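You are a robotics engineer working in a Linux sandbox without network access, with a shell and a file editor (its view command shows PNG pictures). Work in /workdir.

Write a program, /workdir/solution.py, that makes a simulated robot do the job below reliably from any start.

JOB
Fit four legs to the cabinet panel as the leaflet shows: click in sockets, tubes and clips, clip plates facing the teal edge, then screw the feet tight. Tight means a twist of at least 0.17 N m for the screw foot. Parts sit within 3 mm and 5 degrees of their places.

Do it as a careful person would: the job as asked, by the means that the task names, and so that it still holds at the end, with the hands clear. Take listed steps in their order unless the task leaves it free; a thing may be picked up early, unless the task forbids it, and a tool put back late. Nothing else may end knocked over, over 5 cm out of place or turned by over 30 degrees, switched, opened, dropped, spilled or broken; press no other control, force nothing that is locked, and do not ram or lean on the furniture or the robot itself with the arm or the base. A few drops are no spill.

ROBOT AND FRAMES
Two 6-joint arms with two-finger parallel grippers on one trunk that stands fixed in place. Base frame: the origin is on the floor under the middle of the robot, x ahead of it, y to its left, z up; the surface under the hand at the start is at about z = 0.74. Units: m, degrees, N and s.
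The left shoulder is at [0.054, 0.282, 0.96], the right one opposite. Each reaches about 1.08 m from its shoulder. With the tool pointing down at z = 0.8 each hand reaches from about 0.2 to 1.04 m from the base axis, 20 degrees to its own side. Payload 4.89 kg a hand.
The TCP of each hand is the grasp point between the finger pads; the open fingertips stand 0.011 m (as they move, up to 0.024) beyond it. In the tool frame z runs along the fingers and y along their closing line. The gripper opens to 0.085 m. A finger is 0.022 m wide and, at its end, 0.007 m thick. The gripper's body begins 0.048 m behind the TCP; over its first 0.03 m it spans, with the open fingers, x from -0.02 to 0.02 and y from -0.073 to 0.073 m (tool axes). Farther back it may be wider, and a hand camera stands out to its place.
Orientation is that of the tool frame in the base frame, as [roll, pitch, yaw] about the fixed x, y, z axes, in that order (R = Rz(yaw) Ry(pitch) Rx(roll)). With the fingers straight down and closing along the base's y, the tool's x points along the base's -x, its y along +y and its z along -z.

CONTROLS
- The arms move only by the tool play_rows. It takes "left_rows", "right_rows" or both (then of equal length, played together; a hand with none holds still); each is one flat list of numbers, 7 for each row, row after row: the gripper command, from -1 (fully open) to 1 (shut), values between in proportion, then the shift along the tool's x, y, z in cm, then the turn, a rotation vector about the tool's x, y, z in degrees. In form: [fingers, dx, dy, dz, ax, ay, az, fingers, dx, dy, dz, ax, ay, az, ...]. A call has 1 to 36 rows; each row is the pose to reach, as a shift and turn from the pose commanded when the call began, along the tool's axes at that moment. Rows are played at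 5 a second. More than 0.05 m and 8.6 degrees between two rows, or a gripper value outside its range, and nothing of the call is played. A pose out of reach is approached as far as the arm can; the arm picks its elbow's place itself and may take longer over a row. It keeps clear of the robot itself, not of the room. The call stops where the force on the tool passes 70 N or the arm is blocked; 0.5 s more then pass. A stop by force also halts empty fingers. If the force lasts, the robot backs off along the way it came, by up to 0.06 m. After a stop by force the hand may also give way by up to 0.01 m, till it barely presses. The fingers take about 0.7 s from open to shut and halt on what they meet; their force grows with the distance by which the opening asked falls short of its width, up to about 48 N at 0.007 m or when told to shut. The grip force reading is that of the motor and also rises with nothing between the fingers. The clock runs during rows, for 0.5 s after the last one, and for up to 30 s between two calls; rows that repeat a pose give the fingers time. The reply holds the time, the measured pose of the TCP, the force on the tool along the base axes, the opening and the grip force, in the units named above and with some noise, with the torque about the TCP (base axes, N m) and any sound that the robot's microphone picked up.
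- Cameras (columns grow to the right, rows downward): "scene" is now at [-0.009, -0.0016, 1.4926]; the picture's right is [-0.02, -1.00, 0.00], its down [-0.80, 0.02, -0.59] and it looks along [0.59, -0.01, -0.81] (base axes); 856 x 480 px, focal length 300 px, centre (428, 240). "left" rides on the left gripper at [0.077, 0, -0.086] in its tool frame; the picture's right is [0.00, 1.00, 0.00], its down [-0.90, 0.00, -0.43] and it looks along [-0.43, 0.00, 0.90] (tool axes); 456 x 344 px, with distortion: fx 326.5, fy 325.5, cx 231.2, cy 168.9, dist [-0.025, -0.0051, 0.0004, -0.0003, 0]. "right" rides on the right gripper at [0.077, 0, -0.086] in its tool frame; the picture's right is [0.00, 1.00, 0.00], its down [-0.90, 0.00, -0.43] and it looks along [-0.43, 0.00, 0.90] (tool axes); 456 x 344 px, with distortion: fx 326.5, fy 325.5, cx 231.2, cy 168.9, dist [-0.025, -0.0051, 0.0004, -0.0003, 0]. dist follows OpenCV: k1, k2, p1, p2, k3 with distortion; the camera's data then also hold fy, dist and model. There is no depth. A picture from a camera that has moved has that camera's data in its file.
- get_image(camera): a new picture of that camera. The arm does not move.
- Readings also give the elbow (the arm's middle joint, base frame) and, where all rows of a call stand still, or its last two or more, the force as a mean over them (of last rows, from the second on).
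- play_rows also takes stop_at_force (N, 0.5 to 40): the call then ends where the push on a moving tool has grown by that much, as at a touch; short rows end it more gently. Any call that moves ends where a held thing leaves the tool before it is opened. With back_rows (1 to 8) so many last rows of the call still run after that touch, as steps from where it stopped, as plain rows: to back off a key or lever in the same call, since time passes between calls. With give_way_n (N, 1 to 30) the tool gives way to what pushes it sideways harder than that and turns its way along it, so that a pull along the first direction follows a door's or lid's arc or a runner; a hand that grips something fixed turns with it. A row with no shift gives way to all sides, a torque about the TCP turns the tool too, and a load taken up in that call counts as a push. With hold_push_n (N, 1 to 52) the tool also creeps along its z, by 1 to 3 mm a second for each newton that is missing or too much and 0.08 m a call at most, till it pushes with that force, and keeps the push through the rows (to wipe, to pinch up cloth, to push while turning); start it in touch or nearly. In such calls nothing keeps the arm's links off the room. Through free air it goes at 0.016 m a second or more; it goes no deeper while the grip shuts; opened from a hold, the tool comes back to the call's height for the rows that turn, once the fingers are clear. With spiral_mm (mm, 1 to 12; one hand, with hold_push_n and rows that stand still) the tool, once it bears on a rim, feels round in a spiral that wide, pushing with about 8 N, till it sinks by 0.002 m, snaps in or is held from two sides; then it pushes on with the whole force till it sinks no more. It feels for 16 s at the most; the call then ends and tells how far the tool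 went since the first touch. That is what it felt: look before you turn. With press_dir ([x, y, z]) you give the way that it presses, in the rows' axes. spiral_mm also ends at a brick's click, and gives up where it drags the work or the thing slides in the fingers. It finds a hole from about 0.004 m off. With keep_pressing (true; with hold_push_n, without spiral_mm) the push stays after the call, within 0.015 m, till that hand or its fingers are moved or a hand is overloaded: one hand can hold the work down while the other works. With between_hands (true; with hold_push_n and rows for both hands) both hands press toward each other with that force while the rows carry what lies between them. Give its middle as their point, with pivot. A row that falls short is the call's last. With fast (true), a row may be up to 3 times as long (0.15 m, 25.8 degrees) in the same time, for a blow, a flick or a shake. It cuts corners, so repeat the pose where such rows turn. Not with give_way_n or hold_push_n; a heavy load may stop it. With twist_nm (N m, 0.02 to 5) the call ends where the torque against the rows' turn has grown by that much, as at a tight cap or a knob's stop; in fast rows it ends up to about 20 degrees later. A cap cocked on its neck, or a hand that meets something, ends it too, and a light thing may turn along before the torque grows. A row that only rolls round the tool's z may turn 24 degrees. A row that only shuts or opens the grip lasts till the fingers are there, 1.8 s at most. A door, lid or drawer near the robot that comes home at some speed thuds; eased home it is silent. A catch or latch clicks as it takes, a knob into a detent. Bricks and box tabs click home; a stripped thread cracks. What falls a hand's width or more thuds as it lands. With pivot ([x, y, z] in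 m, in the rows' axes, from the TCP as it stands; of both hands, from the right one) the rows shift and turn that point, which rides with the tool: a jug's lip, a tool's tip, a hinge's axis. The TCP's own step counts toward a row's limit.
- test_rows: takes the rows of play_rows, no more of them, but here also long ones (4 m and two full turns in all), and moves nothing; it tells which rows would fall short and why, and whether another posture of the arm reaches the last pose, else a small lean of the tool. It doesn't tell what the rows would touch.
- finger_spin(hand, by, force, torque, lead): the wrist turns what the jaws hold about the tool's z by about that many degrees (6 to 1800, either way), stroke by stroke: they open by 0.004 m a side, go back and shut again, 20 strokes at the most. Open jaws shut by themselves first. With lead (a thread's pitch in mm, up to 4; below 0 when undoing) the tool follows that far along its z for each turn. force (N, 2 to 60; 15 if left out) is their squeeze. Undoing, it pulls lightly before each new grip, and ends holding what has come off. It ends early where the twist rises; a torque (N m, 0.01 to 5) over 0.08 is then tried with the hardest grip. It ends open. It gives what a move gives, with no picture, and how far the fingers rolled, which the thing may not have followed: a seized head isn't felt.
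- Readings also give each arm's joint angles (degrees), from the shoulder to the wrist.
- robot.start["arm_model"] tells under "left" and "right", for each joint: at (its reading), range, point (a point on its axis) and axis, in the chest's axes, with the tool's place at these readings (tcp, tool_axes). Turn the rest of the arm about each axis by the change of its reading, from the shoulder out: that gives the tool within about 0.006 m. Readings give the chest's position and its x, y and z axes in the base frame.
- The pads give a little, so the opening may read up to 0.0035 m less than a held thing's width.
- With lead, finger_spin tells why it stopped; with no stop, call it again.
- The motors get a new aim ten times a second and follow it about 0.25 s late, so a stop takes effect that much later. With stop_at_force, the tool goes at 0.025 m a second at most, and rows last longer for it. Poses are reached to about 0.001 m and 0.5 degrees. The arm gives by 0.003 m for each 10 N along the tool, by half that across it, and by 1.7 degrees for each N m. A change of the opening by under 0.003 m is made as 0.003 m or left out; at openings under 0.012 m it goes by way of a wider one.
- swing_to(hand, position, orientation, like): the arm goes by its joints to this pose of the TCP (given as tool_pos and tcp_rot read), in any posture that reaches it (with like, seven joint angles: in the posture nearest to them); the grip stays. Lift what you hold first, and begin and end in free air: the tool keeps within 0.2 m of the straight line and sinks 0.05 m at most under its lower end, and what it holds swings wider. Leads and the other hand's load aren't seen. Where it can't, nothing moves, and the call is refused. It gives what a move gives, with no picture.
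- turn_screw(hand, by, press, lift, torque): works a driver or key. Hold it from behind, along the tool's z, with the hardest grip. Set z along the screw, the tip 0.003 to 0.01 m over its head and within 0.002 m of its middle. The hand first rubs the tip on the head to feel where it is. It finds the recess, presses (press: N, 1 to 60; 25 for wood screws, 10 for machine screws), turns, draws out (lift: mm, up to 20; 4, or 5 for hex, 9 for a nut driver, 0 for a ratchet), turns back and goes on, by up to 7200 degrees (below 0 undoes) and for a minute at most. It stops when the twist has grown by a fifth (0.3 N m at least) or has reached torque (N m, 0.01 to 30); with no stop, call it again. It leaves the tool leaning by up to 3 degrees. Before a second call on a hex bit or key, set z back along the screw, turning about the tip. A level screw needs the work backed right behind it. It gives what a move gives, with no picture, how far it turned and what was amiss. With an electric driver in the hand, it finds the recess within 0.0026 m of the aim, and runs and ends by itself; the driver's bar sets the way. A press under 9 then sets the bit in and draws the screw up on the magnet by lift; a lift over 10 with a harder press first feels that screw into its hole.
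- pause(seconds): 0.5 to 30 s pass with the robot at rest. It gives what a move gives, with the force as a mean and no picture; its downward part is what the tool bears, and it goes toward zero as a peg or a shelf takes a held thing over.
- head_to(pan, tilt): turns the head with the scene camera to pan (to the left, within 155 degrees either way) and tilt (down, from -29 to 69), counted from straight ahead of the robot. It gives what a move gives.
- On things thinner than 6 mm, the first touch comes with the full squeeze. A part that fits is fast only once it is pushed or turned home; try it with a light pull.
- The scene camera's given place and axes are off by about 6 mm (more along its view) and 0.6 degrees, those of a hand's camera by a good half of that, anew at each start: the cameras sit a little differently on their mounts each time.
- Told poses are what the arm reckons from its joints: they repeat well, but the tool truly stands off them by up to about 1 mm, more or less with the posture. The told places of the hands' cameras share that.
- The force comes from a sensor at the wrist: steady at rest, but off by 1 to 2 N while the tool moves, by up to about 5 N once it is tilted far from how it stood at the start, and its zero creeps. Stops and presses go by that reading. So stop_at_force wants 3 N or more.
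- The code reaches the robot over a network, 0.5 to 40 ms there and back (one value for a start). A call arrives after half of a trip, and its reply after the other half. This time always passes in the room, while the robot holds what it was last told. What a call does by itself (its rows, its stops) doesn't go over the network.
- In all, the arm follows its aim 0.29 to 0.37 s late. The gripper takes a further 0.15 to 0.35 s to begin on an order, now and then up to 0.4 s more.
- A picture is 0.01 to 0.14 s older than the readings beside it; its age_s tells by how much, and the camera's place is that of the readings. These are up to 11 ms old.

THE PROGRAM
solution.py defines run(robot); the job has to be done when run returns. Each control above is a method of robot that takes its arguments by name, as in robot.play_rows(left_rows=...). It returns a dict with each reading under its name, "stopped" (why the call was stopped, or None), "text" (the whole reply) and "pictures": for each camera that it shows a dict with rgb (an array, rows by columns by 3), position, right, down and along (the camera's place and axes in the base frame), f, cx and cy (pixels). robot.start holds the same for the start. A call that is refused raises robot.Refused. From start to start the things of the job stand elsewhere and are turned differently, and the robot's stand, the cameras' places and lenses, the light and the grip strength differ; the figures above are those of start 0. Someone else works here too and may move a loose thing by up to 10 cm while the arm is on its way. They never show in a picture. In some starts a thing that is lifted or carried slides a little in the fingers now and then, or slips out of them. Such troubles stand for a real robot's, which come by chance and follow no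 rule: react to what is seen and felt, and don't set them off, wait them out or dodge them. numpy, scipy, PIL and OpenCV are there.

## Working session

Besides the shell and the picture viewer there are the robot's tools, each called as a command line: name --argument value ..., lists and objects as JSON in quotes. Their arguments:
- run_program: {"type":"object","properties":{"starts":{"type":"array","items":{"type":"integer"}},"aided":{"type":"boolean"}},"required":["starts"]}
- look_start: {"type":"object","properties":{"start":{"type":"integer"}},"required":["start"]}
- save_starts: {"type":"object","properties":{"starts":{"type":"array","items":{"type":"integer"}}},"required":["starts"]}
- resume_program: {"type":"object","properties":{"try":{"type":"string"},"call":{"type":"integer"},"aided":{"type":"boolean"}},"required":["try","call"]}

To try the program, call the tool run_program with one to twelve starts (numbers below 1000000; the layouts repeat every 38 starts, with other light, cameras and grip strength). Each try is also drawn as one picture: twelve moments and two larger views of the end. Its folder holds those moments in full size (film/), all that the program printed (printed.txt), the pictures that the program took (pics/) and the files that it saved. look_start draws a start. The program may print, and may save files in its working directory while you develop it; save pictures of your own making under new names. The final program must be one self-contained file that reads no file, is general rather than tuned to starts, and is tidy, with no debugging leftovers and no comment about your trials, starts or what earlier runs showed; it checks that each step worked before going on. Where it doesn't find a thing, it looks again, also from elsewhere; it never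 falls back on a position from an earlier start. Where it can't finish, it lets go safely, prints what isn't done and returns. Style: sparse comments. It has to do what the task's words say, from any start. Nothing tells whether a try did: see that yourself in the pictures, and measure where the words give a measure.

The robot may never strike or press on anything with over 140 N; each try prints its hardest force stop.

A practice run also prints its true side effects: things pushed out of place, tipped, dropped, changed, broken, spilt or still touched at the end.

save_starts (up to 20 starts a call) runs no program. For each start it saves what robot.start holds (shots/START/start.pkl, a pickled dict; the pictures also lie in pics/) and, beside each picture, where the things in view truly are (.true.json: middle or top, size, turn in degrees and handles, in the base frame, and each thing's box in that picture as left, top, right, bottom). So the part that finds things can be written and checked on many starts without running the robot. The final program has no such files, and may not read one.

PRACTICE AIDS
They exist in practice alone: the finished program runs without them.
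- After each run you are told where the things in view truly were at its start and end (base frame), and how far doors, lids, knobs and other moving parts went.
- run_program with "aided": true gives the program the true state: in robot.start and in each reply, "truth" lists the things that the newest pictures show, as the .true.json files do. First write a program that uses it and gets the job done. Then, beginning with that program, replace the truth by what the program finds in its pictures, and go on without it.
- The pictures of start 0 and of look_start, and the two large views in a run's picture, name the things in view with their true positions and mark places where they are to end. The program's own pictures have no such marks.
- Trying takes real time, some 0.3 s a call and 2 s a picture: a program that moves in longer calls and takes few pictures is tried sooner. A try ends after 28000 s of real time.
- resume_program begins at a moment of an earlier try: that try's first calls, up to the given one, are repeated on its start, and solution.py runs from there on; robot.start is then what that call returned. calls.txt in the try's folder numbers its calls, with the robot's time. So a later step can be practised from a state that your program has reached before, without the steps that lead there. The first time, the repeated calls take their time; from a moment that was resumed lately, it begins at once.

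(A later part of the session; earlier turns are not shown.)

```bash
cd /workdir; cat src/f_arm.py src/g_cell.py
```

```text
from e_world import *  # DEV

SPINE = np.array([(k, t) for k, n in enumerate((8, 3, 2, 4)) for t in np.linspace(0, 1, n + 1)[1:]])
GIRTH = np.array([0.055] * 13 + [0.05, 0.045, 0.042, 0.04])


class Slipped(Trouble):
    pass


class Arm:
    """Moves one arm. Poses are (position, rotation); the load is a Part in the tool's frame."""

    def __init__(self, cell, name):
        self.cell, self.world, self.name, self.side = cell, cell.world, name, 1 if name == "left" else -1
        start = cell.robot.start
        self.model = Kinematics(start["arm_model"][name], np.array(start["chest position"]))
        self.aim, self.width, self.load, self.gap, self.other = self.pose, OPEN, None, 0.0, None
        position, axes = camera_pose(start["pictures"][name])
        self.mount = self.aim[1].T @ (position - self.aim[0]), self.aim[1].T @ axes
        self.fix, self.neutral = np.zeros(6), 0.0

    def reading(self, name):
        return np.array(self.cell.state[f"{self.name}_{name}"], float)

    @property
    def pose(self):
        return self.reading("tool_pos"), Rotation.from_euler("xyz", self.reading("tcp_rot"), degrees=True).as_matrix()

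    @property
    def joints(self):
        q = self.model.inverse(*self.aim)[0][0]
        return q + 360 * np.round((np.delete(self.reading("joint angles"), 2) - q) / 360)

    @property
    def held(self):
        return self.load.carried(*self.pose)

    def body(self, q, width, load=None):
        """Points of the hand, its load and the links at these joint angles, and their radii."""
        p, R, joints = self.model.forward(q)
        local = hand_points(width) if load is None else np.vstack([hand_points(width), load.placed(load.shape.hull[::2])])
        spine = np.concatenate([joints, (p - 0.125 * R[:, :, 2])[:, None]], 1)
        k, t = SPINE[:, 0].astype(int), SPINE[:, 1:]
        points = np.concatenate([p[:, None] + local @ R.transpose(0, 2, 1), spine[:, k] * (1 - t) + spine[:, k + 1] * t], 1)
        return points, np.r_[np.zeros(len(local)), GIRTH]

    def distance(self, points, q, width):
        (p,), (R,), _ = self.model.forward(q)
        links = self.body(q, width)[0][0, -len(GIRTH):]
        d = np.min([np.linalg.norm(points - link, axis=-1) - radius for link, radius in zip(links, GIRTH)], 0)
        near = np.linalg.norm(points - p, axis=-1) < 0.22
        local = (points[near] - p) @ R
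        d[near] = np.minimum(d[near], hand_distance(local, width))
        if self.load:
            d[near] = np.minimum(d[near], self.load.distance(local))
        return d

    def clearance(self, q, width, load=None, other=None, floor=TABLE):
        """The least gap to the room at each of these joint angles; also to the other arm, given its angles."""
        points, radii = self.body(q, width, load)
        d = np.minimum(self.world.distance(points), points[..., 2] - floor)
        if other is not None:
            d = np.minimum(d, self.other.distance(points, other, float(self.other.reading("opening"))))
        return (d - radii).min(1)

    def rows(self, poses):
        p0, R0 = self.aim
        return [float(x) for p, R in poses for x in (1 - 2 * self.width / OPEN, *(R0.T @ (p - p0) * 100), *turn_of(R0.T @ R))]

    def call(self, rows, aim, **options):
        """Plays rows that end at the pose aim; tells whether they were stopped."""
        options = {name: value for name, value in options.items() if value is not None}
        reply = self.cell.call("play_rows", **{f"{self.name}_rows": rows}, **options)
        p, R = self.pose
        off = np.r_[p - aim[0], turn_of(R @ aim[1].T)]
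        lost = reply["stopped"] or np.linalg.norm(off[:3]) > 0.0012 or np.linalg.norm(off[3:]) > 0.6
        self.aim = (p, R) if lost else (aim[0] + 0.4 * off[:3], turn(0.4 * off[3:]) @ aim[1])
        if self.load and self.reading("opening") < min(0.012, self.gap - 0.008):
            self.cell.last_seen, shape, self.load = p, self.load.shape, None
            raise Slipped(f"the {shape.name} slipped out of the {self.name} hand")
        return bool(reply["stopped"])

    def follow(self, poses, **options):
        while poses:
            n = next((k for k, (_, R) in enumerate(poses) if k and np.linalg.norm(turn_of(self.aim[1].T @ R)) > 170), 36)
            part, poses = poses[:min(n, 36)], poses[min(n, 36):]
            if self.call(self.rows(part), part[-1], **options):
                return True
        return False

    def line(self, p, R=None, step=0.03, **options):
        p0, R0 = self.aim
        angle = np.zeros(3) if R is None else turn_of(R @ R0.T)
        n = int(max(np.linalg.norm(p - p0) / step, np.linalg.norm(angle) / 7)) + 1
        return self.follow([(p0 + (p - p0) * t, turn(angle * t) @ R0) for t in np.r_[1:n + 1, n] / n], **options)

    def shift(self, by, **options):
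        return self.line(self.aim[0] + by, **options)

    def grip(self, width):
        self.width = min(width, OPEN)
        self.follow([self.aim])

    def back_off(self, distance):
        self.shift(-distance * self.aim[1][:, 2], step=0.02)

    def release(self):
        self.load = None
        self.grip(self.gap + 0.014)

    def roll(self, angle, pitch=0.0, **options):
        p, R = self.aim
        angles = np.linspace(0, angle, int(abs(angle) / 20) + 2)[1:]
        return self.follow([(p + pitch * a / 360 * R[:, 2], R @ yawed(a)) for a in [*angles, angle]], **options)

    def push(self, force, rows=8, **options):
        down = [float(x) for x in -self.aim[1][2]]
        self.follow([self.aim] * rows, hold_push_n=force, press_dir=down, **options)
        self.aim = self.pose

    def path(self, waypoints):
        """Joint angles through the waypoints, one row apart."""
        q = np.vstack([np.linspace(a, b, 40) for a, b in zip(waypoints, waypoints[1:])])
        p, R, _ = self.model.forward(q)
        turns = np.linalg.norm(turn_of(R[1:] @ R[:-1].transpose(0, 2, 1)), axis=1)
        time = np.r_[0, np.cumsum(np.maximum(np.linalg.norm(np.diff(p, axis=0), axis=1) / 0.043, turns / 7.6) + 1e-9)]
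        at = np.linspace(0, time[-1], int(time[-1]) + 2)
        return np.stack([np.interp(at, time, column) for column in q.T], 1)

    def reachable(self, q):
        q = q[np.unique(np.linspace(0, len(q) - 1, 36).astype(int))]
        reply = self.cell.robot.test_rows(**{f"{self.name}_rows": self.rows(zip(*self.model.forward(q)[:2]))})
        return "fall short" not in reply["text"]

    def route(self, p, R, then=()):
        """A clear way to a pose, from which the arm can go on through the joint angles then; or None."""
        start, other = self.joints, self.other.joints
        (goal,), (margin,) = self.model.inverse(p, R)
        width = max(self.width, float(self.reading("opening")))
        if margin < 1 or self.clearance(goal, width, self.load, other)[0] < 0.002:
            return None
        ends = self.clearance([start, goal], width, self.load, other, TABLE + 0.07)
        ways = [[]]
        for level in TABLE + np.array([0.19, 0.27, 0.42]):
            via, margin = self.model.inverse([[*at[:2], max(at[2], level)] for at in (self.aim[0], p)], [self.aim[1], R])
            home = self.model.inverse([0.42, 0.1 * self.side, level], DOWN)[0][0]
            home[5] = (start[5] + goal[5]) / 2
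            up, over = ([q] if m > 1 else [] for q, m in zip(via, margin))
            ways += [up + over, up + [home] + over]
        for way in ways:
            q = self.path([start, *way, goal])
            at = self.model.forward(q)[0]
            need = np.minimum(*(end - 0.002 + 0.2 * np.linalg.norm(at - at[k], axis=1) for end, k in zip(ends, (0, -1))))
            if (self.clearance(q, width, self.load, other, TABLE + 0.07) >= np.minimum(need, 0.025)).all():
                if self.reachable(np.vstack([q[1:], *then])):
                    return q[1:]
        return None

    def go(self, p, R, then=()):
        """Goes to a pose if there is a way; tells whether there was."""
        q = self.route(p, R, then)
        if q is None:
            return False
        poses = list(zip(*self.model.forward(q)[:2]))
        if self.follow(poses + poses[-1:]) or np.linalg.norm(self.pose[0] - p) > 0.01:
            raise Trouble(f"the {self.name} arm was stopped on its way")
        return True

    def park(self):
        for x, y, z in ((0.36, 0.74, 0.38), (0.45, 0.6, 0.42), (0.4, 0.5, 0.5)):
            q = self.model.inverse([x, y * self.side, TABLE + z], DOWN)[0][0]
            q[5] = self.joints[5].clip(-120, 120)
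            (p,), (R,), _ = self.model.forward(q)
            if np.linalg.norm(p - self.aim[0]) < 0.02 or self.go(p, R):
                return
        raise Trouble(f"the {self.name} arm finds no way aside")

    def look(self):
        view = View(self.cell.robot.get_image(camera=self.name)["pictures"][self.name], self.neutral)
        view.correct(self.fix)
        view.tool = p, R = self.pose
        view.cover([p + lump @ R.T for lump in hand_lumps(float(self.reading("opening")))])
        p, R = self.other.pose
        view.cover([p + corners(*box) * [1, s, 1] @ R.T for box in hand_boxes(float(self.other.reading("opening")))[:2] for s in (1, -1)
                    if np.linalg.norm(p - view.position) < 0.4])
        return view

    def look_at(self, target, distance, ray=None, yaw=None, apart=()):
        """A view of the target along about that ray, with the tool at about that yaw, unlike the views apart."""
        leans = [np.eye(3)] + [turn(lean * heading(a)) for lean in (11, 22, 33) for a in range(0, 360, 30)]
        R = np.array([yawed(a) @ lean @ DOWN for a in range(0, 360, 15) for lean in leans])
        rays = R @ unit(self.mount[1] @ [0, -0.08, 1])
        p = target - distance * rays - R @ self.mount[0]
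        q, margin = self.model.inverse(p, R)
        cost = np.abs(q - self.joints).max(1) / 60 + np.maximum(15 - margin, 0) / 5
        cost += np.degrees(np.arccos(np.minimum(rays @ unit(-UP if ray is None else ray), 1))) / (40 if ray is None else 3)
        if yaw is not None:
            cost += 6 * (1 + R[:, :, 0] @ heading(yaw))
        for view in apart:
            cost += np.maximum(38 - np.degrees(np.arccos(np.minimum(rays @ unit(target - view.position), 1))), 0) / 4
        sight = target - rays[:, None] * np.linspace(0.06, distance, 8)[:, None]
        cost += 200 * np.maximum(0.02 - self.world.distance(sight).min(1), 0)
        order = [k for k in np.argsort(cost) if margin[k] > 3 and rays[k, 2] < -0.8][:150]
        if order:
            room = self.clearance(q[order], self.width, self.load, other=self.other.joints)
            for k in np.array(order)[room > 0.025][:12]:
                if self.go(p[k], R[k]):
                    view = self.look()
                    view.cover([self.held.placed(self.load.shape.hull)] if self.load else [], 4)
                    return view
        return None
from f_arm import *  # DEV
import dev  # DEV

LIKELY, SURE = -0.02, 0.06
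# The tone to look for, its heights over the table, and the part's tone; a standing tube shows by its dark mouth.
SIGNS = [("yellow", (0.012, 0.024), "yellow"), ("dark", (0.018, 0.033), "dark"), ("blue", (0.018, 0.033), "blue"),
         ("dark", (0.074, 0.086), "blue")]


class Cell:
    """The robot and what it knows of the table."""

    def __init__(self, robot):
        self.robot, self.state, self.world = robot, robot.start, World()
        self.snapped, self.last_seen = False, None
        self.arms = left, right = Arm(self, "left"), Arm(self, "right")
        left.other, right.other = right, left

    def call(self, name, **arguments):
        self.state = getattr(self.robot, name)(**arguments)
        self.snapped |= any(line.startswith("heard") and "snap" in line for line in self.state["text"].splitlines())
        dev.call(self, name, arguments)  # DEV
        return self.state

    def scene_views(self):
        yield View(self.robot.start["pictures"]["scene"])
        for arm in self.arms:
            arm.shift([0, 0, 0.12])
            arm.shift([-0.08, 0.22 * arm.side, 0])
        for pan, tilt in ((0, 55), (12, 48), (-12, 62)):
            self.call("head_to", pan=pan, tilt=tilt)
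            yield View(self.robot.get_image(camera="scene")["pictures"]["scene"])

    def explore(self):
        world = self.world
        for scene in self.scene_views():
            world.panel = find_panel(scene)
            if world.panel:
                p = world.panel[0]
                scene.neutral = panel_tint(scene, *world.panel)
                boards = [find_board([scene], p[0] + np.arange(-0.18, 0.18, 0.015),
                                     p[1] + arm.side * np.arange(0.24, 0.45, 0.015), np.arange(-15, 16, 5)) for arm in self.arms]
                leaflet = find_leaflet([scene], p[0] + np.arange(0.2, 0.5, 0.015), p[1] + np.arange(-0.2, 0.2, 0.02))
                if min(boards[0][2], boards[1][2]) > 0.3 and leaflet[2] > 0.5:
                    break
        else:
            raise Trouble("the panel, the boards or the leaflet can't be found")
        world.boards, world.leaflet = [board[:2] for board in boards], leaflet[:2]
        teal = 0.0
        for k, arm in enumerate(self.arms):
            arm.other.park()
            views = self.calibrate(arm)
            p, yaw = world.panel
            teal += tealness(views, p, yaw) - tealness(views, p, yaw + 180)
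            self.survey(arm, k)
        if abs(teal) < 0.8:
            raise Trouble("the teal edge can't be told")
        world.panel = world.panel[0], world.panel[1] + (0 if teal > 0 else 180)

    def calibrate(self, arm):
        """Finds how the hand's camera really sits, from the panel's holes."""
        views, (p, yaw) = [], self.world.panel
        for count, (bearing, lean, distance) in enumerate([(0, 22, 0.3), (-80, 22, 0.3), (80, 22, 0.3), (0, -10, 0.34),
                                                           (-40, 10, 0.38), (40, 10, 0.38), (120, 20, 0.36)]):
            bearing *= arm.side
            ray = np.tan(np.radians(lean)) * heading(bearing) - UP
            view = arm.look_at(p + 0.01 * heading(bearing), distance, ray, bearing)
            views += [view] if view else []
            found = calibrate(views, p, yaw) if count >= 3 and len(views) >= 3 else None
            if found:
                arm.fix, self.world.panel = found[0], found[1:]
                arm.neutral = float(np.median([panel_tint(view, *found[1:]) for view in views]))
                dev.log('fix', arm.name, arm.fix * [1e3, 1e3, 1e3, 1, 1, 1], len(views), self.world.panel)  # DEV
                return views
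        raise Trouble(f"the {arm.name} camera doesn't find the panel's holes")

    def survey(self, arm, k):
        p, yaw = self.world.boards[k]
        views = []
        for eye, target in (((0.05, -0.15), (0.04, -0.08)), ((0.17, 0), (0.11, 0)), ((0.05, 0.17), (0.04, 0.1)),
                            ((-0.15, 0), (-0.05, 0))):
            eye, target = (p + [x, y * arm.side, z] for (x, y), z in ((eye, 0.4), (target, 0.02)))
            view = arm.look_at(target, np.linalg.norm(target - eye), target - eye, 0)
            views += [view] if view else []
        if len(views) >= 2:
            near = np.arange(-0.03, 0.031, 0.01)
            self.world.boards[k] = find_board(views, p[0] + near, p[1] + near, [yaw])[:2]
            self.take_stock(views, self.world.boards[k][0] + [0.02, 0, 0], 0.3)

    def take_stock(self, views, middle, span):
        """Brings the list of loose parts near middle up to date."""
        world = self.world
        dev.stock(self, views, middle, span)  # DEV
        in_view = lambda p, margin: sum(view.shows(view.project(p), margin) for view in views) >= 2
        for old in [part for part in world.loose if np.abs(part.p - middle)[:2].max() < span and in_view(part.p, 25)]:
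            world.loose.remove(old)
            part = settle(old, views, world.ground)
            if part.score < SURE or np.linalg.norm((old.p - middle)[:2]) < 0.02:
                part = max([part] + identify(old.shape.tone, views, old.p, world), key=lambda rival: rival.score)
            self.admit(part)
        for view in views:
            view.cover([world.leaflet_points()])
        xs, ys = middle[:2, None] + np.arange(-span, span, 0.004)
        for sign, levels, tone in SIGNS:
            for spot in spots_of(sign, levels, views, xs, ys, world.loose + world.fitted):
                column = spot + np.outer([-0.01, 0.005, 0.03, 0.06], UP)
                taken = any(part.distance(column).min() < 0.008 for part in world.loose + world.fitted)
                taken |= any(np.linalg.norm((world.hole(leg) - spot)[:2]) < 0.015 for leg in range(4))
                if in_view(spot, 15) and not taken:
                    for part in identify(tone, views, spot, world)[:1]:
                        dev.tried.append((sign, tone, spot, part))  # DEV
                        self.admit(part)
        dev.stocked(self, views, middle, span)  # DEV

    def admit(self, part):
        """Lists a part that is borne out, unless a better one takes up its room."""
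        world = self.world
        core = part.placed(0.6 * part.shape.hull)
        clash = [other for other in world.loose + world.fitted
                 if np.linalg.norm(other.p - part.p) < 0.025 or other.distance(core).min() < -0.001]
        if part.score > LIKELY and all(other in world.loose and other.score < part.score for other in clash):
            world.loose = [other for other in world.loose if other not in clash] + [part]

    def inspect(self, spot, distance=0.235, span=0.12):
        """Views of a spot, with the list of parts brought up to date there; more than two if a part there is in doubt."""
        views = []
        for arm in sorted(self.arms, key=lambda arm: arm.side * (self.world.panel[0][1] - spot[1])):
            arm.other.park()
            while len(views) < 4:
                view = arm.look_at(spot, distance, apart=views) or arm.look_at(spot, distance + 0.09, apart=views)
                if not view:
                    break
                views.append(view)
                if len(views) > 1:
                    self.take_stock(views, spot, span)
                    scores = [part.score for part in self.world.loose if np.linalg.norm(part.p - spot) < 0.03]
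                    if min(scores, default=SURE if len(views) > 2 or span > 0.12 else 0) >= SURE:
                        return views
            if len(views) > 1:
                return views
        return []

    def search(self, shape):
        """Looks over the table, first where a part went missing, till parts of that shape turn up."""
        world = self.world
        x, y, _ = world.panel[0]
        spots = list(grid([max(x - 0.19, 0.27), x + 0.02, x + 0.22], y + np.arange(-0.66, 0.67, 0.22), [TABLE + 0.02]))
        spots.sort(key=lambda spot: abs(abs(spot[1] - y) - 0.33) + (spot[0] - x) * 0.5)
        if self.last_seen is not None:
            spots.insert(0, np.array([*self.last_seen[:2], TABLE + 0.02]))
            spots.sort(key=lambda spot: np.linalg.norm((spot - self.last_seen)[:2]))
        for spot in spots:
            if world.leaflet_distance(spot) > 0:
                dev.log('search', shape.name, spot)  # DEV
                self.inspect(spot, 0.36, 0.22)
                found = [part for part in world.loose if part.shape is shape]
                if found:
                    self.last_seen = None
                    return found
        raise Trouble(f"no {shape.name} is to be found")

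    def sight(self, views, leg):
        """Where a leg's hole, or the top part that stands in it, is seen; None if it isn't."""
        hole, shapes = self.world.hole(leg), self.world.legs[leg]
        if not shapes:
            found = [at for view in views for at in find_holes(view) if np.linalg.norm(at - hole) < 0.02]
            return np.mean(found, 0) if found else None
        seat = self.world.seated(shapes[-1], leg)
        shifts = grid(*[np.arange(-0.012, 0.013, 0.004)] * 2, [0])
        for offsets in np.zeros((1, 3)), shifts:
            guesses = [Part(seat.shape, seat.p + offset, seat.R, floor=seat.floor) for offset in offsets]
            part = max((rate(refine(guess, views, hold=upright), views) for guess in guesses), key=lambda part: part.score)
            dev.sighted(self, views, leg, part)  # DEV
            if part.score > (0.02 if len(offsets) == 1 else -0.06):
                return np.array([*part.p[:2], PANEL_TOP])
        return None

    def check_legs(self, arm):
        """Brings the panel's pose up to date; tells for each leg whether its top part is seen in place."""
        world, views = self.world, []
        for distance in (0.31, 0.38, 0.44):
            view = arm.look_at(world.panel[0] + 0.02 * UP, distance, apart=views[-1:])
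            if not view:
                continue
            views.append(view)
            if len(views) > 1:
                p, yaw, score = match_panel(views, *world.panel)
                if score > 0.5 and (np.linalg.norm(p - world.panel[0]) > 0.008 or abs(yaw - world.panel[1]) > 4):
                    world.panel = p, yaw
            seen = {leg: self.sight(views, leg) for leg in range(4)}
            legs = [leg for leg in seen if seen[leg] is not None]
            if len(legs) >= 3:
                places = np.array([seen[leg] for leg in legs])
                p, yaw = fit_flat(HOLES[legs], places)
                misses = np.linalg.norm(p + HOLES[legs] @ yawed(yaw).T - places, axis=1)
                dev.log('legs', legs, misses * 1e3, (p - world.panel[0]) * 1e3, wrap(yaw - world.panel[1]))  # DEV
                if misses.max() < 0.004:
                    world.panel = p, world.panel[1] + wrap(yaw - world.panel[1])
                    if len(legs) == 4 or len(views) > 1:
                        return [leg in legs for leg in range(4)]
        raise Trouble("the panel's legs aren't seen")
```

```bash
cd /workdir; cat src/h_grips.py src/dev.py
```

```text
from g_cell import *  # DEV

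SPARE = 0.014
STANDOFF = 0.07
# Where on its axis a part is gripped, how far the fingertips go past that and the width there (mm),
# and the range of angles between the fingers and the way the part goes in.
STATIONS = {SOCKET: [(30, 10, 40, 0, 15), (31, 7.5, 40, 30, 90), (13.7, 8, 56, 60, 180)],
            TUBE: [(60, 16, 30, 0, 30), (62, 8, 30, 45, 135), (47, 8, 30, 75, 105), (14, 8, 30, 45, 180)],
            CLIP: [(9, 6.5, 39, 0, 90)],
            FOOT: [(35, 8, 51, 0, 135), (9, 7, 18.6, 75, 180)]}


def tool_for(part, load):
    """The tool's pose at which its load lies on the part."""
    R = part.R @ load.R.T
    return part.p - R @ load.p, R


def variants(part, step=15):
    """The part in all the attitudes that look the same."""
    if part.shape is CLIP:
        frames = [part.R, part.R @ turn([180, 0, 0])]
    else:
        frames = [frame_of(part.axis) @ yawed(a) for a in range(0, 360, step)]
    return [Part(part.shape, part.p, R, part.score) for R in frames]


def lean_of(load):
    return angle_between(-load.axis, UP)


class Grip:
    """A way to hold a shape; it is final if the part can be fitted in it."""

    def __init__(self, shape, station, beyond, width, lean, spin):
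        R = turn([0, 180 - lean, 0]) @ yawed(spin)
        self.load = Part(shape, (tip_reach(width) - beyond) * UP - R[:, 2] * (station - shape.half), R)
        self.width, self.final = width, abs(lean) <= 30
        self.cost = (lean / 30) ** 2 + abs(np.sin(np.radians(spin))) if self.final else None

    def price(self):
        if self.cost is None:
            room = max((gap for gap, _, _ in meetings(self.load, self.width, 30)), default=0)
            self.cost = 2.5 + max(0, 0.012 - room) / 0.003 + max(0, lean_of(self.load) - 120) / 20 if room > 0.002 else np.inf
        return self.cost


@functools.cache
def grips(shape):
    found = [Grip(shape, station / 1000, beyond / 1000, width / 1000, lean, spin)
             for station, beyond, width, low, high in STATIONS[shape]
             for lean in range(-165, 181, 15) if low <= abs(lean) <= high
             for spin in ((0, 15, -15, 180, 165, -165) if shape is CLIP else (0,))]
    return [grip for grip in found if grip.load.distance(hand_points(grip.width)).min() > -0.001]


def hands_gap(p, R, width, other_width):
    """The least gap between a hand that comes in to this pose of the other's frame, and the other as it leaves."""
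    points = p + hand_points(width + SPARE) @ R.T
    coming = np.vstack([points - back * R[:, 2] for back in (0, 0.025)])
    going = np.vstack([points + back * UP for back in (0, 0.025)])
    return min(hand_distance(coming, other_width).min(), hand_distance(going, other_width + SPARE).min())


def meetings(load, width, step=15, leans=1):
    """How the other hand can take a load over: the gap between the hands, its grip, and the load turned to suit."""
    return [(hands_gap(*tool_for(variant, grip.load), grip.width, width), grip, variant)
            for grip in grips(load.shape) if grip.final and lean_of(grip.load) < leans and grip.cost < 1.01
            for variant in variants(load, step)]


def reach(arm, poses):
    """Joint angles at the first of several arrays of poses, and a cost for how awkward all of them are."""
    q, margins = zip(*(arm.model.inverse(p, R) for p, R in poses))
    margin = np.min(margins, 0)
    margin[np.ptp([angles[:, 5] for angles in q], axis=0) > 90] = 0
    return q[0], np.where(margin > 2, np.maximum(12 - margin, 0) / 8 + np.abs(q[0] - arm.joints).max(1) / 250, np.inf)


def hand_room(world, p, R, width, skip=()):
    return world.distance(p[:, None] + hand_points(width) @ R.transpose(0, 2, 1), skip).min(1)


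def pick_options(world, arms, part):
    """Ways to pick a part up, the best first: cost, arm, grip, opening, and the part turned to suit."""
    options = []
    for grip in grips(part.shape):
        ways = [(variant, *tool_for(variant, grip.load)) for variant in variants(part)]
        ways = [way for way in ways if way[2][2, 2] < -0.62]
        if not ways or grip.price() == np.inf:
            continue
        turned, p, R = zip(*ways)
        p, R = np.array(p), np.array(R)
        z = R[:, :, 2]
        cost = grip.price() + (np.degrees(np.arccos(np.minimum(-z[:, 2], 1))) / 28) ** 2
        shut = hand_room(world, p, R, grip.width, (part,))
        awkward = [reach(arm, [(p - STANDOFF * z, R), (p, R), (p + 0.06 * UP, R)])[1] for arm in arms]
        for spare, extra in ((SPARE, 0), (0.008, 0.5)):
            room = np.min([shut] + [hand_room(world, p - back * z, R, grip.width + spare, (part,)) for back in (0, 0.015, 0.035)], 0)
            tight = np.maximum(0.007 - room, 0) / 0.003 + np.maximum(0.0015 - room, 0) / 0.0005
            for arm, more in zip(arms, awkward):
                abroad = 0.5 * (arm.side * (part.p[1] - world.panel[0][1]) < 0)
                options += [(total, arm, grip, grip.width + spare, variant) for total, variant, gap
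                            in zip(cost + tight + more + extra + abroad, turned, room) if total < np.inf and gap > -0.004]
    return sorted(options, key=lambda option: option[0])


def handover_options(world, giver):
    """Ways to hand the giver's load over, the best first: the giver's pose, the taker's grip, and the turned load."""
    taker, options = giver.other, []
    found = meetings(giver.load, giver.gap)
    if max(gap for gap, _, _ in found) < 0.006 or lean_of(giver.load) > 115:
        found = meetings(giver.load, giver.gap, leans=31)
    opposed = lambda grip, variant: max(0, angle_between(tool_for(variant, grip.load)[1][:, 2], UP) - 120) / 10
    found.sort(key=lambda way: way[1].cost + opposed(*way[1:]) - min(way[0], 0.015) / 0.003)
    stances = np.array([yawed(a) @ turn([b, 0, 0]) @ turn([0, c, 0])
                        for a in (0, 25, -25, 50, -50) for b in (0, 22, -22) for c in range(0, 360, 30)])
    level = max([TABLE + 0.13] + [part.p[2] + 0.12 for part in world.fitted])
    places = grid([0.38, 0.46, 0.54], [0], [level, level + 0.06, level + 0.14])
    for gap, grip, variant in [way for way in found if way[0] > 0.002][:16]:
        p, R = tool_for(variant, grip.load)
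        y = -giver.side * unit(UP - R[:, 2] + 1e-3 * across(UP)[0])
        z = unit(np.cross(y, np.cross(-UP - R[:, 2] + 1e-3, y)))
        Rg = np.tile(stances @ np.stack([np.cross(y, z), y, z]), (len(places), 1, 1))
        at = np.repeat(places, len(stances), 0)
        pg = at - Rg @ variant.p
        pt, Rt = pg + Rg @ p, Rg @ R
        qg, cost = reach(giver, [(pg, Rg), (pg - 0.06 * Rg[:, :, 2], Rg)])
        qt, more = reach(taker, [(pt, Rt), (pt - STANDOFF * Rt[:, :, 2], Rt)])
        cost += more + grip.cost + max(0, 0.015 - gap) / 0.003 + 6 * (at[:, 2] - level)
        cost += np.maximum(Rg[:, 2, 2] + 0.7, 0) + np.maximum(Rt[:, 2, 2] + 0.7, 0)
        options += [(cost[k], qg[k], qt[k], (pg[k], Rg[k]), grip, variant) for k in np.argsort(cost)[:60] if cost[k] < np.inf]
    for _, qg, qt, pose, grip, variant in sorted(options, key=lambda option: option[0]):
        if giver.clearance(qg, giver.gap + SPARE, giver.load)[0] > 0.025 and taker.clearance(qt, grip.width + SPARE)[0] > 0.025:
            links = taker.body(qt, grip.width)[0][0, -len(GIRTH):]
            if (giver.distance(links, qg, giver.gap) - GIRTH).min() > 0.03:
                yield pose, grip, variant


def hover_pose(seat, load):
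    """Over the seat and back a little, so that the hand's camera sees both the load and the seat."""
    p, R = tool_for(seat, load)
    over = MOUTH[seat.shape] + 0.03 - (seat.p[2] - seat.shape.half)
    return p + over * UP - 0.04 * unit(R[:, 0] * [1, 1, 0]), R


def fit_options(world, arm, leg):
    """Attitudes in which the arm's load can be fitted, the best first, each as the part in its seat."""
    load = arm.load
    seats = [seat for seat in variants(world.seated(load.shape, leg)) if tool_for(seat, load)[1][2, 2] < -0.77]
    if not seats:
        return []
    (p, R), hover = ([np.array(x) for x in zip(*(pose(seat, load) for seat in seats))] for pose in (tool_for, hover_pose))
    _, cost = reach(arm, [hover, (p, R), (p - 0.05 * R[:, :, 2], R)])
    room = np.minimum(hand_room(world, p, R, arm.gap + SPARE), hand_room(world, p, R, arm.gap))
    cost += 20 * np.maximum(0.04 - hand_room(world, *hover, arm.gap), 0) + R[:, 2, 0]
    return [seats[k] for k in np.argsort(cost) if cost[k] < np.inf and room[k] > 0]
import time,pickle,os,cv2,numpy as np
cv2.setNumThreads(1)
np.set_printoptions(precision=3,suppress=True,linewidth=200)
T0=time.time(); CELL=[None]; N=[0]; VERBOSE=True
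F=[None]
def log(*a):
    if F[0] is None: F[0]=open('log.txt','w')
    c=CELL[0]
    print('[%d %.0f]'%(N[0],c.state['clock'] if c else 0),*[np.round(x,3) if isinstance(x,(float,np.floating)) else x for x in a],file=F[0],flush=True)
def wrap(robot):
    for n in ('play_rows','get_image','test_rows','head_to','pause'):
        def f(_f=getattr(robot,n),_n=n,**k):
            r=_f(**k); N[0]+=1
            if r.get('truth') is not None and _n=='get_image': TRUTH[0]=r['truth']
            if _n=='test_rows' and 'short' in r['text']: log('   test_rows:',r['text'][:150])
            return r
        setattr(robot,n,f)
    TRUTH[0]=robot.start.get('truth')
TRUTH=[None]; tried=[]
def call(cell,name,k):
    CELL[0]=cell; r=cell.state
    h=[l for l in r['text'].splitlines() if l.startswith('heard')]
    if r['stopped'] or h: log('   call',(r['stopped'] or '')[:110],h)
def pack(v): return dict(picture=v.picture,position=v.position,axes=v.axes,neutral=v.neutral,clear=np.packbits(v.clear),tool=v.tool)
def unpack(d,View):
    v=View(d['picture'],d['neutral']); v.position,v.axes,v.tool=d['position'],d['axes'],d['tool']
    v.clear=np.unpackbits(d['clear'])[:v.gray.size].reshape(v.gray.shape); return v
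def packparts(ps): return [(p.shape.name,p.p,p.R,p.score) for p in ps]
def save(kind,cell,views,**k):
    w=cell.world
    pickle.dump(dict(views=[pack(v) for v in views],panel=w.panel,boards=w.boards,leaflet=w.leaflet,loose=packparts(w.loose),legs=[[s.name for s in l] for l in w.legs],truth=TRUTH[0],truth0=cell.robot.start.get('truth'),**k),open('%s_%04d.pkl'%(kind,N[0]),'wb'))
def stock(cell,views,middle,span):
    save('stock',cell,views,middle=middle,span=span); stock.t=time.time()
def show(p):
    s='%s %s tilt %.0f score %.2f'%(p.shape.name,np.round(p.p*1e3),np.degrees(np.arccos(np.clip(p.axis[2],-1,1))),p.score)
    if TRUTH[0]:
        t=min(TRUTH[0],key=lambda t:np.linalg.norm(t['centre']-p.p))
        c=p.p+(p.R[:,0]*0.0055 if p.shape.name=='clip' else 0)
        if np.linalg.norm(c-t['centre'])<0.03: s+=' | %s err %s tilt %d'%(t['name'].split()[-1],np.round((c-t['centre'])*1e3,1),t['tilt'])
    return s
def stocked(cell,views,middle,span):
    log('stock',middle,'%.1fs'%(time.time()-stock.t))
    for p in cell.world.loose:
        if np.abs(p.p-middle)[:2].max()<span: log('    ',show(p))
def draw(v,parts,sc=2):
    im=cv2.resize(v.picture['rgb'][:,:,::-1].copy(),None,fx=sc,fy=sc,interpolation=cv2.INTER_CUBIC)
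    for part in parts:
        pts,_,o=part.shape.edges((v.position-part.p)@part.R)
        P=part.placed(pts)
        for (x,y),oo,z in zip(v.project(P),o,P[:,2]):
            if z>part.floor: cv2.circle(im,(int(sc*(x+.5)),int(sc*(y+.5))),0,(0,255,0) if oo==1 else (0,0,255),-1)
    return im
def shot(name,views,parts):
    cv2.imwrite('%s_%04d.jpg'%(name,N[0]),np.hstack([draw(v,parts) for v in views]))

def measured(cell,arm,views,old,best):
    import a_base as A
    d=(arm.load.p-old.p)*1e3; a=A.turn_of(arm.load.R@old.R.T)
    log('   held',arm.name,len(views),show(best),'shift',d.round(1),'turn',a.round(1))
    save('held',cell,views,old=packparts([old]),best=packparts([best]),pose=arm.pose,gap=arm.gap)
    shot('held',views,[best])
def sighted(cell,views,leg,part):
    if part.score<0.05: log('      sight',leg,show(part)); shot('sight%d'%leg,views,[part])
```

```bash
cd /workdir; cat src/i_job.py; cat tmp/t7.py; ls runs shots | head -80
```

```text
from h_grips import *  # DEV

PITCH = 0.003
TIGHT = 0.28
# How far a part's lower end sinks below the mouth before it counts as entered, and the opening that presses on its rim.
ENTERED = {SOCKET: 0.0035, TUBE: 0.009, CLIP: 0.012, FOOT: 0.007}
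PRESSING = {SOCKET: 0.03, TUBE: 0.02, CLIP: 0.033}


class Job(Cell):
    """Fetches the parts and fits them."""

    def __init__(self, robot):
        super().__init__(robot)
        self.misses, self.doubts = [], []

    def fit(self, shape, leg):
        for _ in range(8):
            try:
                arm = self.fetch(shape)
                for _ in range(3):
                    self.measure(arm, [arm.look()])
                    if fit_options(self.world, arm, leg):
                        break
                    arm = self.hand_over(arm)
                self.insert(arm, leg)
                self.world.legs[leg].append(shape)
                if self.check_legs(arm)[leg]:
                    return self.screw(arm, leg) if shape is FOOT else None
                self.world.legs[leg].pop()
                raise Trouble(f"the {shape.name} isn't seen in its place")
            except Trouble as trouble:
                dev.log('TROUBLE', trouble)  # DEV
                if shape in self.world.legs[leg]:
                    raise
                reason = trouble
                self.let_go()
        raise reason

    def fetch(self, shape):
        """Picks up a part of that shape; returns the arm that holds it."""
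        world = self.world
        for _ in range(10):
            stock = [part for part in world.loose if part.shape is shape] or self.search(shape)
            part = min(stock, key=lambda part: self.tries_at(part) + (part.score < SURE) + (part.axis[2] < 0.9) * 0.5)
            views = self.inspect(part.p)
            found = [other for other in world.loose if other.shape is shape and np.linalg.norm(other.p - part.p) < 0.04]
            self.misses.append((part.p, None))
            if not views:
                world.loose = [other for other in world.loose if other is not part]
            elif not found:
                self.last_seen = part.p
            else:
                arm = self.pick(min(found, key=lambda other: np.linalg.norm(other.p - part.p)), views)
                if arm:
                    return arm
        raise Trouble(f"no {shape.name} could be picked up")

    def tries_at(self, part, R=None):
        near = [tried for p, tried in self.misses if np.linalg.norm(p - part.p) < 0.02]
        return sum(tried is None if R is None else tried is not None and np.linalg.norm(turn_of(tried.T @ R)) < 25 for tried in near)

    def pick(self, part, views):
        world = self.world
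        options = pick_options(world, self.arms, part)[:300]
        options.sort(key=lambda way: way[0] + 1.5 * self.tries_at(part, tool_for(way[4], way[2].load)[1]))
        for cost, arm, grip, opening, part_turned in options[:25]:
            p, R = tool_for(part_turned, grip.load)
            arm.other.park()
            arm.width = opening
            if arm.go(p - STANDOFF * R[:, 2], R, arm.model.inverse([p, p + 0.06 * UP], [R, R])[0]):
                break
        else:
            dev.log('NO PICK', len(options))  # DEV
            return None
        dev.log('pick', arm.name, dev.show(part), 'cost', cost, 'lean', lean_of(grip.load), 'w', opening, 'tilt', angle_between(R[:, 2], -UP))  # DEV
        view = arm.look()
        fresh = settle(part_turned, views + [view], world.ground)
        there = rate(refine(fresh, [view], (0.002,)), [view])
        dev.log('   fresh', dev.show(fresh), 'there', there.score)  # DEV
        if there.score < -0.1 or np.linalg.norm(fresh.p - part.p) > 0.006 or twist_between(fresh, part_turned) > 15:
            dev.shot('moved', [view], [fresh])  # DEV
            return None
        self.misses.append((part.p, R))
        if not self.close_on(arm, fresh, grip):
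            arm.grip(opening)
            arm.back_off(STANDOFF)
            return None
        world.loose.remove(part)
        arm.shift(0.02 * UP, step=0.007)
        arm.shift(0.06 * UP)
        return arm

    def close_on(self, arm, part, grip):
        """Goes in from the standoff and shuts the fingers; tells whether they hold the part as planned."""
        p, R = tool_for(part, grip.load)
        arm.line(p - 0.045 * R[:, 2], R)
        if arm.line(p, R, step=0.005, stop_at_force=8) and np.linalg.norm(arm.pose[0] - p) > 0.004:
            dev.log('   BLOCKED', arm.pose[0] - p)  # DEV
            return False
        arm.grip(0)
        arm.gap = float(arm.reading("opening"))
        dev.log('   gap', arm.gap, arm.reading('ft_force'))  # DEV
        if not -0.004 < arm.gap - grip.width < 0.003:
            return False
        arm.load = part.seen_from(*arm.pose)
        arm.load.p[1] = grip.load.p[1]
        return True

    def measure(self, arm, views):
        """Finds how the load sits between the fingers now."""
        p, R = arm.pose
        pad, y = p + 0.013 * R[:, 2], R[:, 1]
        slack = 0.06 if arm.gap > 0.046 else 0.02

        def fit(load, sure):
            expected = load.carried(p, R)

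            def hold(part):
                centre = part.p + part.axis * ((pad - part.p) @ part.axis)
                rows = np.vstack([np.r_[y, np.cross(centre - part.p, y)] / 0.0003, np.r_[0, 0, 0, np.cross(part.axis, y)] / slack,
                                  np.eye(6) / np.repeat([0.002, 0.03], 3) * sure])
                return rows, np.r_[(pad - centre) @ y / 0.0003, -part.axis @ y / slack, (expected.p - part.p) / 0.002 * sure,
                                   np.radians(turn_of(expected.R @ part.R.T)) / 0.03 * sure]

            return rate(refine(expected, views, (0.003, 0.002, 0.001, 0.0007), hold), views)

        load = arm.load
        best, loose = fit(load, 1), fit(load, 0.2)
        if loose.score > best.score + 0.02:
            best = loose
        if best.score < SURE:
            pivot = 0.013 * UP
            starts = [load.carried(pivot + [x, 0, z] - turn([0, a, 0]) @ pivot, turn([0, a, 0]))
                      for a in (0, 12, -12, 25, -25, 40, -40) for x, z in ((0, 0), (0, 0.006), (0, 0.012), (0.006, 0), (-0.006, 0))]
            rival = max((fit(start, 0.2) for start in starts), key=lambda part: part.score)
            if rival.score > best.score + 0.04:
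                best = rival
        arm.load = best.seen_from(p, R)
        dev.measured(self, arm, views, load, best)  # DEV

    def hand_over(self, giver):
        """Passes the load to the other hand, in a grip that it can be fitted in; returns that arm."""
        taker = giver.other
        taker.park()
        for pose, grip, variant in itertools.islice(handover_options(self.world, giver), 0, 60, 3):
            if not giver.go(*pose):
                continue
            giver.load, first = variant, giver.look()
            self.measure(giver, [first])
            p, R = tool_for(giver.held, grip.load)
            taker.width = grip.width + SPARE
            dev.log('handover', pose[0], 'z', pose[1][:, 2], R[:, 2], 'lean', lean_of(grip.load))  # DEV
            if taker.go(p - STANDOFF * R[:, 2], R, taker.model.inverse(p, R)[0]):
                break
        else:
            raise Trouble(f"the {giver.load.shape.name} can't be handed over")
        self.measure(giver, [giver.look(), taker.look()])
        if hands_gap(*tool_for(giver.load, grip.load), grip.width, giver.gap) < 0.001 or not self.close_on(taker, giver.held, grip):
            taker.grip(grip.width + SPARE)
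            taker.back_off(STANDOFF)
            taker.park()
            return giver
        giver.release()
        giver.back_off(0.06)
        giver.park()
        return taker

    def aim_at(self, arm, leg):
        """Hovers by the leg and looks; returns the load as it will sit there."""
        world, shape = self.world, arm.load.shape
        arm.other.park()
        for _ in range(3):
            for seat in fit_options(world, arm, leg)[:12]:
                p, R = tool_for(seat, arm.load)
                if arm.go(*hover_pose(seat, arm.load), arm.model.inverse(p, R)[0]):
                    break
            else:
                break
            view = arm.look()
            self.measure(arm, [view])
            view.cover([arm.held.placed(shape.hull)], 4)
            seen = self.sight([view], leg)
            dev.log('aim', arm.name, leg, seen, None if seen is None else (seen - world.hole(leg)) * 1e3)  # DEV
            if seen is None or np.linalg.norm(seen - world.hole(leg)) > 0.005:
                self.check_legs(arm)
            elif np.linalg.norm(turn_of(tool_for(seat, arm.load)[1].T @ R)) < 12:
                seat.p[:2] = seen[:2]
                return seat
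        raise Trouble(f"the {shape.name} can't be brought to its place")

    def enter(self, arm, seat):
        """Lowers the load into its seat, feeling for it if need be; tells whether it went in."""
        shape = seat.shape
        p, R = tool_for(seat, arm.load)
        mouth = p + (MOUTH[shape] - seat.p[2] + shape.half) * UP
        entered = lambda: self.snapped or arm.pose[0][2] < mouth[2] - ENTERED[shape]
        self.snapped = False
        arm.line(mouth + 0.02 * UP, R)
        arm.line(mouth + 0.005 * UP, R, step=0.008)
        arm.line(p, R, step=0.003, stop_at_force=4)
        dev.log('   touch', (arm.pose[0] - mouth) * 1e3, arm.reading('ft_force'))  # DEV
        if not entered():
            arm.push(15 if shape is SOCKET else 8)
            dev.log('   nudge', (arm.pose[0] - mouth) * 1e3, arm.reading('ft_force'))  # DEV
        if not entered():
            arm.push(15 if shape is SOCKET else 10, spiral_mm=4)
            dev.log('   SPIRAL', (arm.pose[0] - mouth) * 1e3, arm.reading('ft_force'))  # DEV
        if entered():
            return True
        arm.line(np.array([*arm.aim[0][:2], mouth[2] + 0.03]), step=0.01)
        return False

    def insert(self, arm, leg):
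        shape = arm.load.shape
        for _ in range(3):
            seat = self.aim_at(arm, leg)
            if self.enter(arm, seat):
                break
        else:
            raise Trouble(f"the {shape.name} doesn't go in")
        straight = lean_of(arm.load) < 8
        for force in (6,) if shape is FOOT else (24, 38) if straight and shape is not CLIP else (20,):
            if not self.snapped:
                arm.push(force, 12)
                dev.log('   push', force, (arm.held.p - seat.p) * 1e3, arm.reading('ft_force'), self.snapped)  # DEV
        seat.p[:2] = arm.held.p[:2]
        arm.release()
        if shape is not FOOT and not self.snapped:
            self.press(arm, seat, straight)
            if not self.snapped:
                self.doubts.append(f"no click was heard from the {shape.name} of leg {leg + 1}")
        arm.back_off(0.06)

    def stand_over(self, arm, at, width):
        """Brings the hand, pointing down, to a place."""
        arm.width = width
        yaw = np.degrees(np.arctan2(-arm.aim[1][1, 0], -arm.aim[1][0, 0]))
        for extra in (0, 30, -30, 60, -60, 90, -90, 135, -135, 180):
            R = yawed(yaw + extra) @ DOWN
            if arm.go(at, R, arm.model.inverse(at - 0.04 * UP, R)[0]):
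                return
        raise Trouble(f"the {arm.name} hand can't get over the leg")

    def press(self, arm, seat, straight):
        """Pushes a part home with the fingertips on its rim."""
        width = PRESSING[seat.shape]
        above = seat.p + (seat.shape.half + tip_reach(width) + 0.008) * UP
        if straight:
            arm.line(above, turn(np.degrees(np.cross(arm.aim[1][:, 2], -UP))) @ arm.aim[1], step=0.01)
        else:
            arm.back_off(0.05)
            self.stand_over(arm, above + 0.04 * UP, arm.width)
            arm.line(above, step=0.01)
        arm.grip(width)
        arm.shift(-0.014 * UP, step=0.003, stop_at_force=4)
        for force in (30, 42, 52, 52):
            if not self.snapped:
                arm.push(force, 12)
                dev.log('   press', force, (arm.pose[0] - above) * 1e3 + 8 * UP, arm.reading('ft_force'), self.snapped)  # DEV
        arm.shift(0.005 * UP)
        arm.grip(width + SPARE)

    def screw(self, arm, leg):
        """Turns a foot in stroke by stroke, tightens it, and feels whether it is down."""
        seat = self.world.seated(FOOT, leg)
        home = seat.p + 0.028 * UP
        self.stand_over(arm, home + 0.06 * UP, 0.066)
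        q = arm.joints
        for sweep in (165, 120, 80, 45):
            ends = np.linspace(-sweep, sweep, 25) * arm.model.sign
            circuit = np.c_[np.tile(arm.model.inverse(home, arm.aim[1])[0][0][:5], (25, 1)), ends]
            if arm.clearance(circuit, 0.066, other=arm.other.joints).min() > 0.005:
                break
        gone = 0.0
        for _ in range(int(2200 / sweep / 2) + 1):
            arm.roll(-sweep - arm.joints[5] * arm.model.sign)
            height = max(0.009 - PITCH * gone / 360, 0.002)
            arm.line(np.array([*arm.aim[0][:2], home[2] + height]), step=0.012, stop_at_force=10 if gone == 0 else None)
            arm.grip(0)
            if abs(arm.reading("opening") - 0.051) > 0.004:
                raise Trouble("the foot isn't between the fingers")
            before = arm.joints[5]
            seated = arm.roll(2 * sweep, PITCH, twist_nm=0.15)
            gone += abs(arm.joints[5] - before)
            dev.log('   stroke', gone, arm.reading('wrist_torque'), arm.reading('ft_force'), arm.pose[0] - home)  # DEV
            tight = seated and self.tighten(arm)
            arm.grip(0.066)
            if tight:
                break
        else:
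            raise Trouble(f"the foot of leg {leg + 1} doesn't get tight")
        arm.line(home + 0.025 * UP, step=0.015)
        arm.grip(0.03)
        arm.shift(-0.02 * UP, step=0.002, stop_at_force=4)
        proud = arm.pose[0][2] - tip_reach(0.03) - seat.p[2] - FOOT.half
        dev.log('   proud', proud * 1e3)  # DEV
        arm.back_off(0.06)
        if proud > 0.003:
            self.doubts.append(f"the foot of leg {leg + 1} is tight but not down")
        self.check_legs(arm)

    def tighten(self, arm):
        for _ in range(25):
            if arm.reading("wrist_torque")[2] > TIGHT:
                return True
            if arm.joints[5] * arm.model.sign > 170:
                break
            arm.roll(3)
            dev.log('     twist', arm.reading('wrist_torque')[2])  # DEV
        return False

    def put_down(self, arm):
        """Sets the load down on a free spot."""
        world = self.world
        spots = world.panel[0] * [1, 1, 0] + grid(np.arange(-0.16, 0.2, 0.02), arm.side * np.arange(0.2, 0.5, 0.02), [0])
        spots[:, 2] = world.height(spots)
        rings = spots[:, None] + np.vstack([circle(0.02, 0, 6), circle(0.05, 0, 12)])
        level = np.ptp(world.height(rings), axis=1) < 0.001
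        room = np.minimum(world.distance(spots + 0.07 * UP), world.distance(spots + 0.035 * UP) + 0.035) + 0.05 * level
        room -= 0.1 * np.maximum(0.42 - spots[:, 0], 0)
        for k, yaw in itertools.product(np.argsort(-room)[:40:4], (0, 90, -90)):
            R = yawed(yaw) @ DOWN
            drop = -(arm.load.placed(arm.load.shape.hull) @ R[2]).min()
            p = spots[k] + max(drop, 0.024) * UP
            if arm.go(p + 0.06 * UP, R, arm.model.inverse(p, R)[0]):
                arm.line(p - 0.003 * UP, step=0.004, stop_at_force=4)
                break
        self.last_seen = arm.held.p
        arm.release()
        arm.back_off(0.07)

    def let_go(self):
        for arm in self.arms:
            try:
                if arm.pose[0][2] < TABLE + 0.15:
                    arm.shift(0.05 * UP, step=0.01, stop_at_force=15)
                if arm.load:
                    arm.other.park()
                    self.put_down(arm)
            except Trouble as trouble:
                dev.log('TROUBLE in let_go', trouble)  # DEV
                continue


def run(robot):
    dev.wrap(robot)  # DEV
    job = Job(robot)
    steps = [(shape, leg) for shape in SHAPES for leg in range(2 if shape is CLIP else 4)]
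    try:
        job.explore()
        while steps:
            dev.log('STEP', steps[0][0].name, steps[0][1])  # DEV
            job.fit(*steps[0])
            steps.pop(0)
    except (Trouble, robot.Refused) as trouble:
        print(f"Stopped: {trouble}.")
        print("Not done:", ", ".join(f"{shape.name} of leg {leg + 1}" for shape, leg in steps))
        job.let_go()
    for arm in job.arms:
        try:
            arm.park()
        except Trouble as trouble:
            print(trouble)
    for doubt in job.doubts:
        print(f"Not confirmed: {doubt}.")
    if not steps and not job.doubts:
        print("All four legs are fitted and their feet are tight.")
import sys; sys.path.insert(0,'tmp')
from t3 import *
from i_job import *
class Rb: pass
for d in sorted(glob.glob('runs/01[56]*'))[:int(sys.argv[1])]:
    s=int(d.split('start')[1]); rb=Rb(); rb.start=pickle.load(open(f'shots/{s}/start.pkl','rb'))
    D,w,V=load(sorted(glob.glob(d+'/stock*.pkl'))[-1])
    c=Job(rb); c.world.__dict__.update(w.__dict__); out=[]; t0=time.time()
    for part in c.world.loose:
        o=pick_options(c.world,c.arms,part)
        if not o: out.append('NONE '+dev.show(part)); continue
        cost,arm,grip,op,v=o[0]; p,R=tool_for(v,grip.load)
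        t='%s%d:%.1f/%d/%d'%(part.shape.name[0],angle_between(part.axis,UP),cost,lean_of(grip.load),angle_between(R[:,2],-UP))
        arm.load,arm.gap=grip.load,grip.width
        if not grip.final:
            h=next(handover_options(c.world,arm),None); t+='H' if h else ' NOHAND'
        else: t+='' if all(fit_options(c.world,arm,l) for l in range(2)) else ' NOFIT'
        arm.load=None; out.append(t)
    print(s,'%.0fs'%(time.time()-t0),' '.join(out))
runs:
002_start1
004_start0
005_start0
006_start0
007_start0
008_start0
009_start6
010_start0
010_start1
010_start11
010_start2
010_start5
010_start7
011_start6
012_start6
013_start6
014_start6
015_start11
016_start0
016_start1
016_start12
016_start14
016_start2
016_start22
016_start3
016_start30
016_start32
016_start34
016_start5
016_start7
017_start6

shots:
0
1
10
11
12
13
14
15
16
17
18
19
2
20
21
22
23
24
25
26
27
28
29
3
30
31
32
33
34
35
36
37
4
5
6
7
8
9
```

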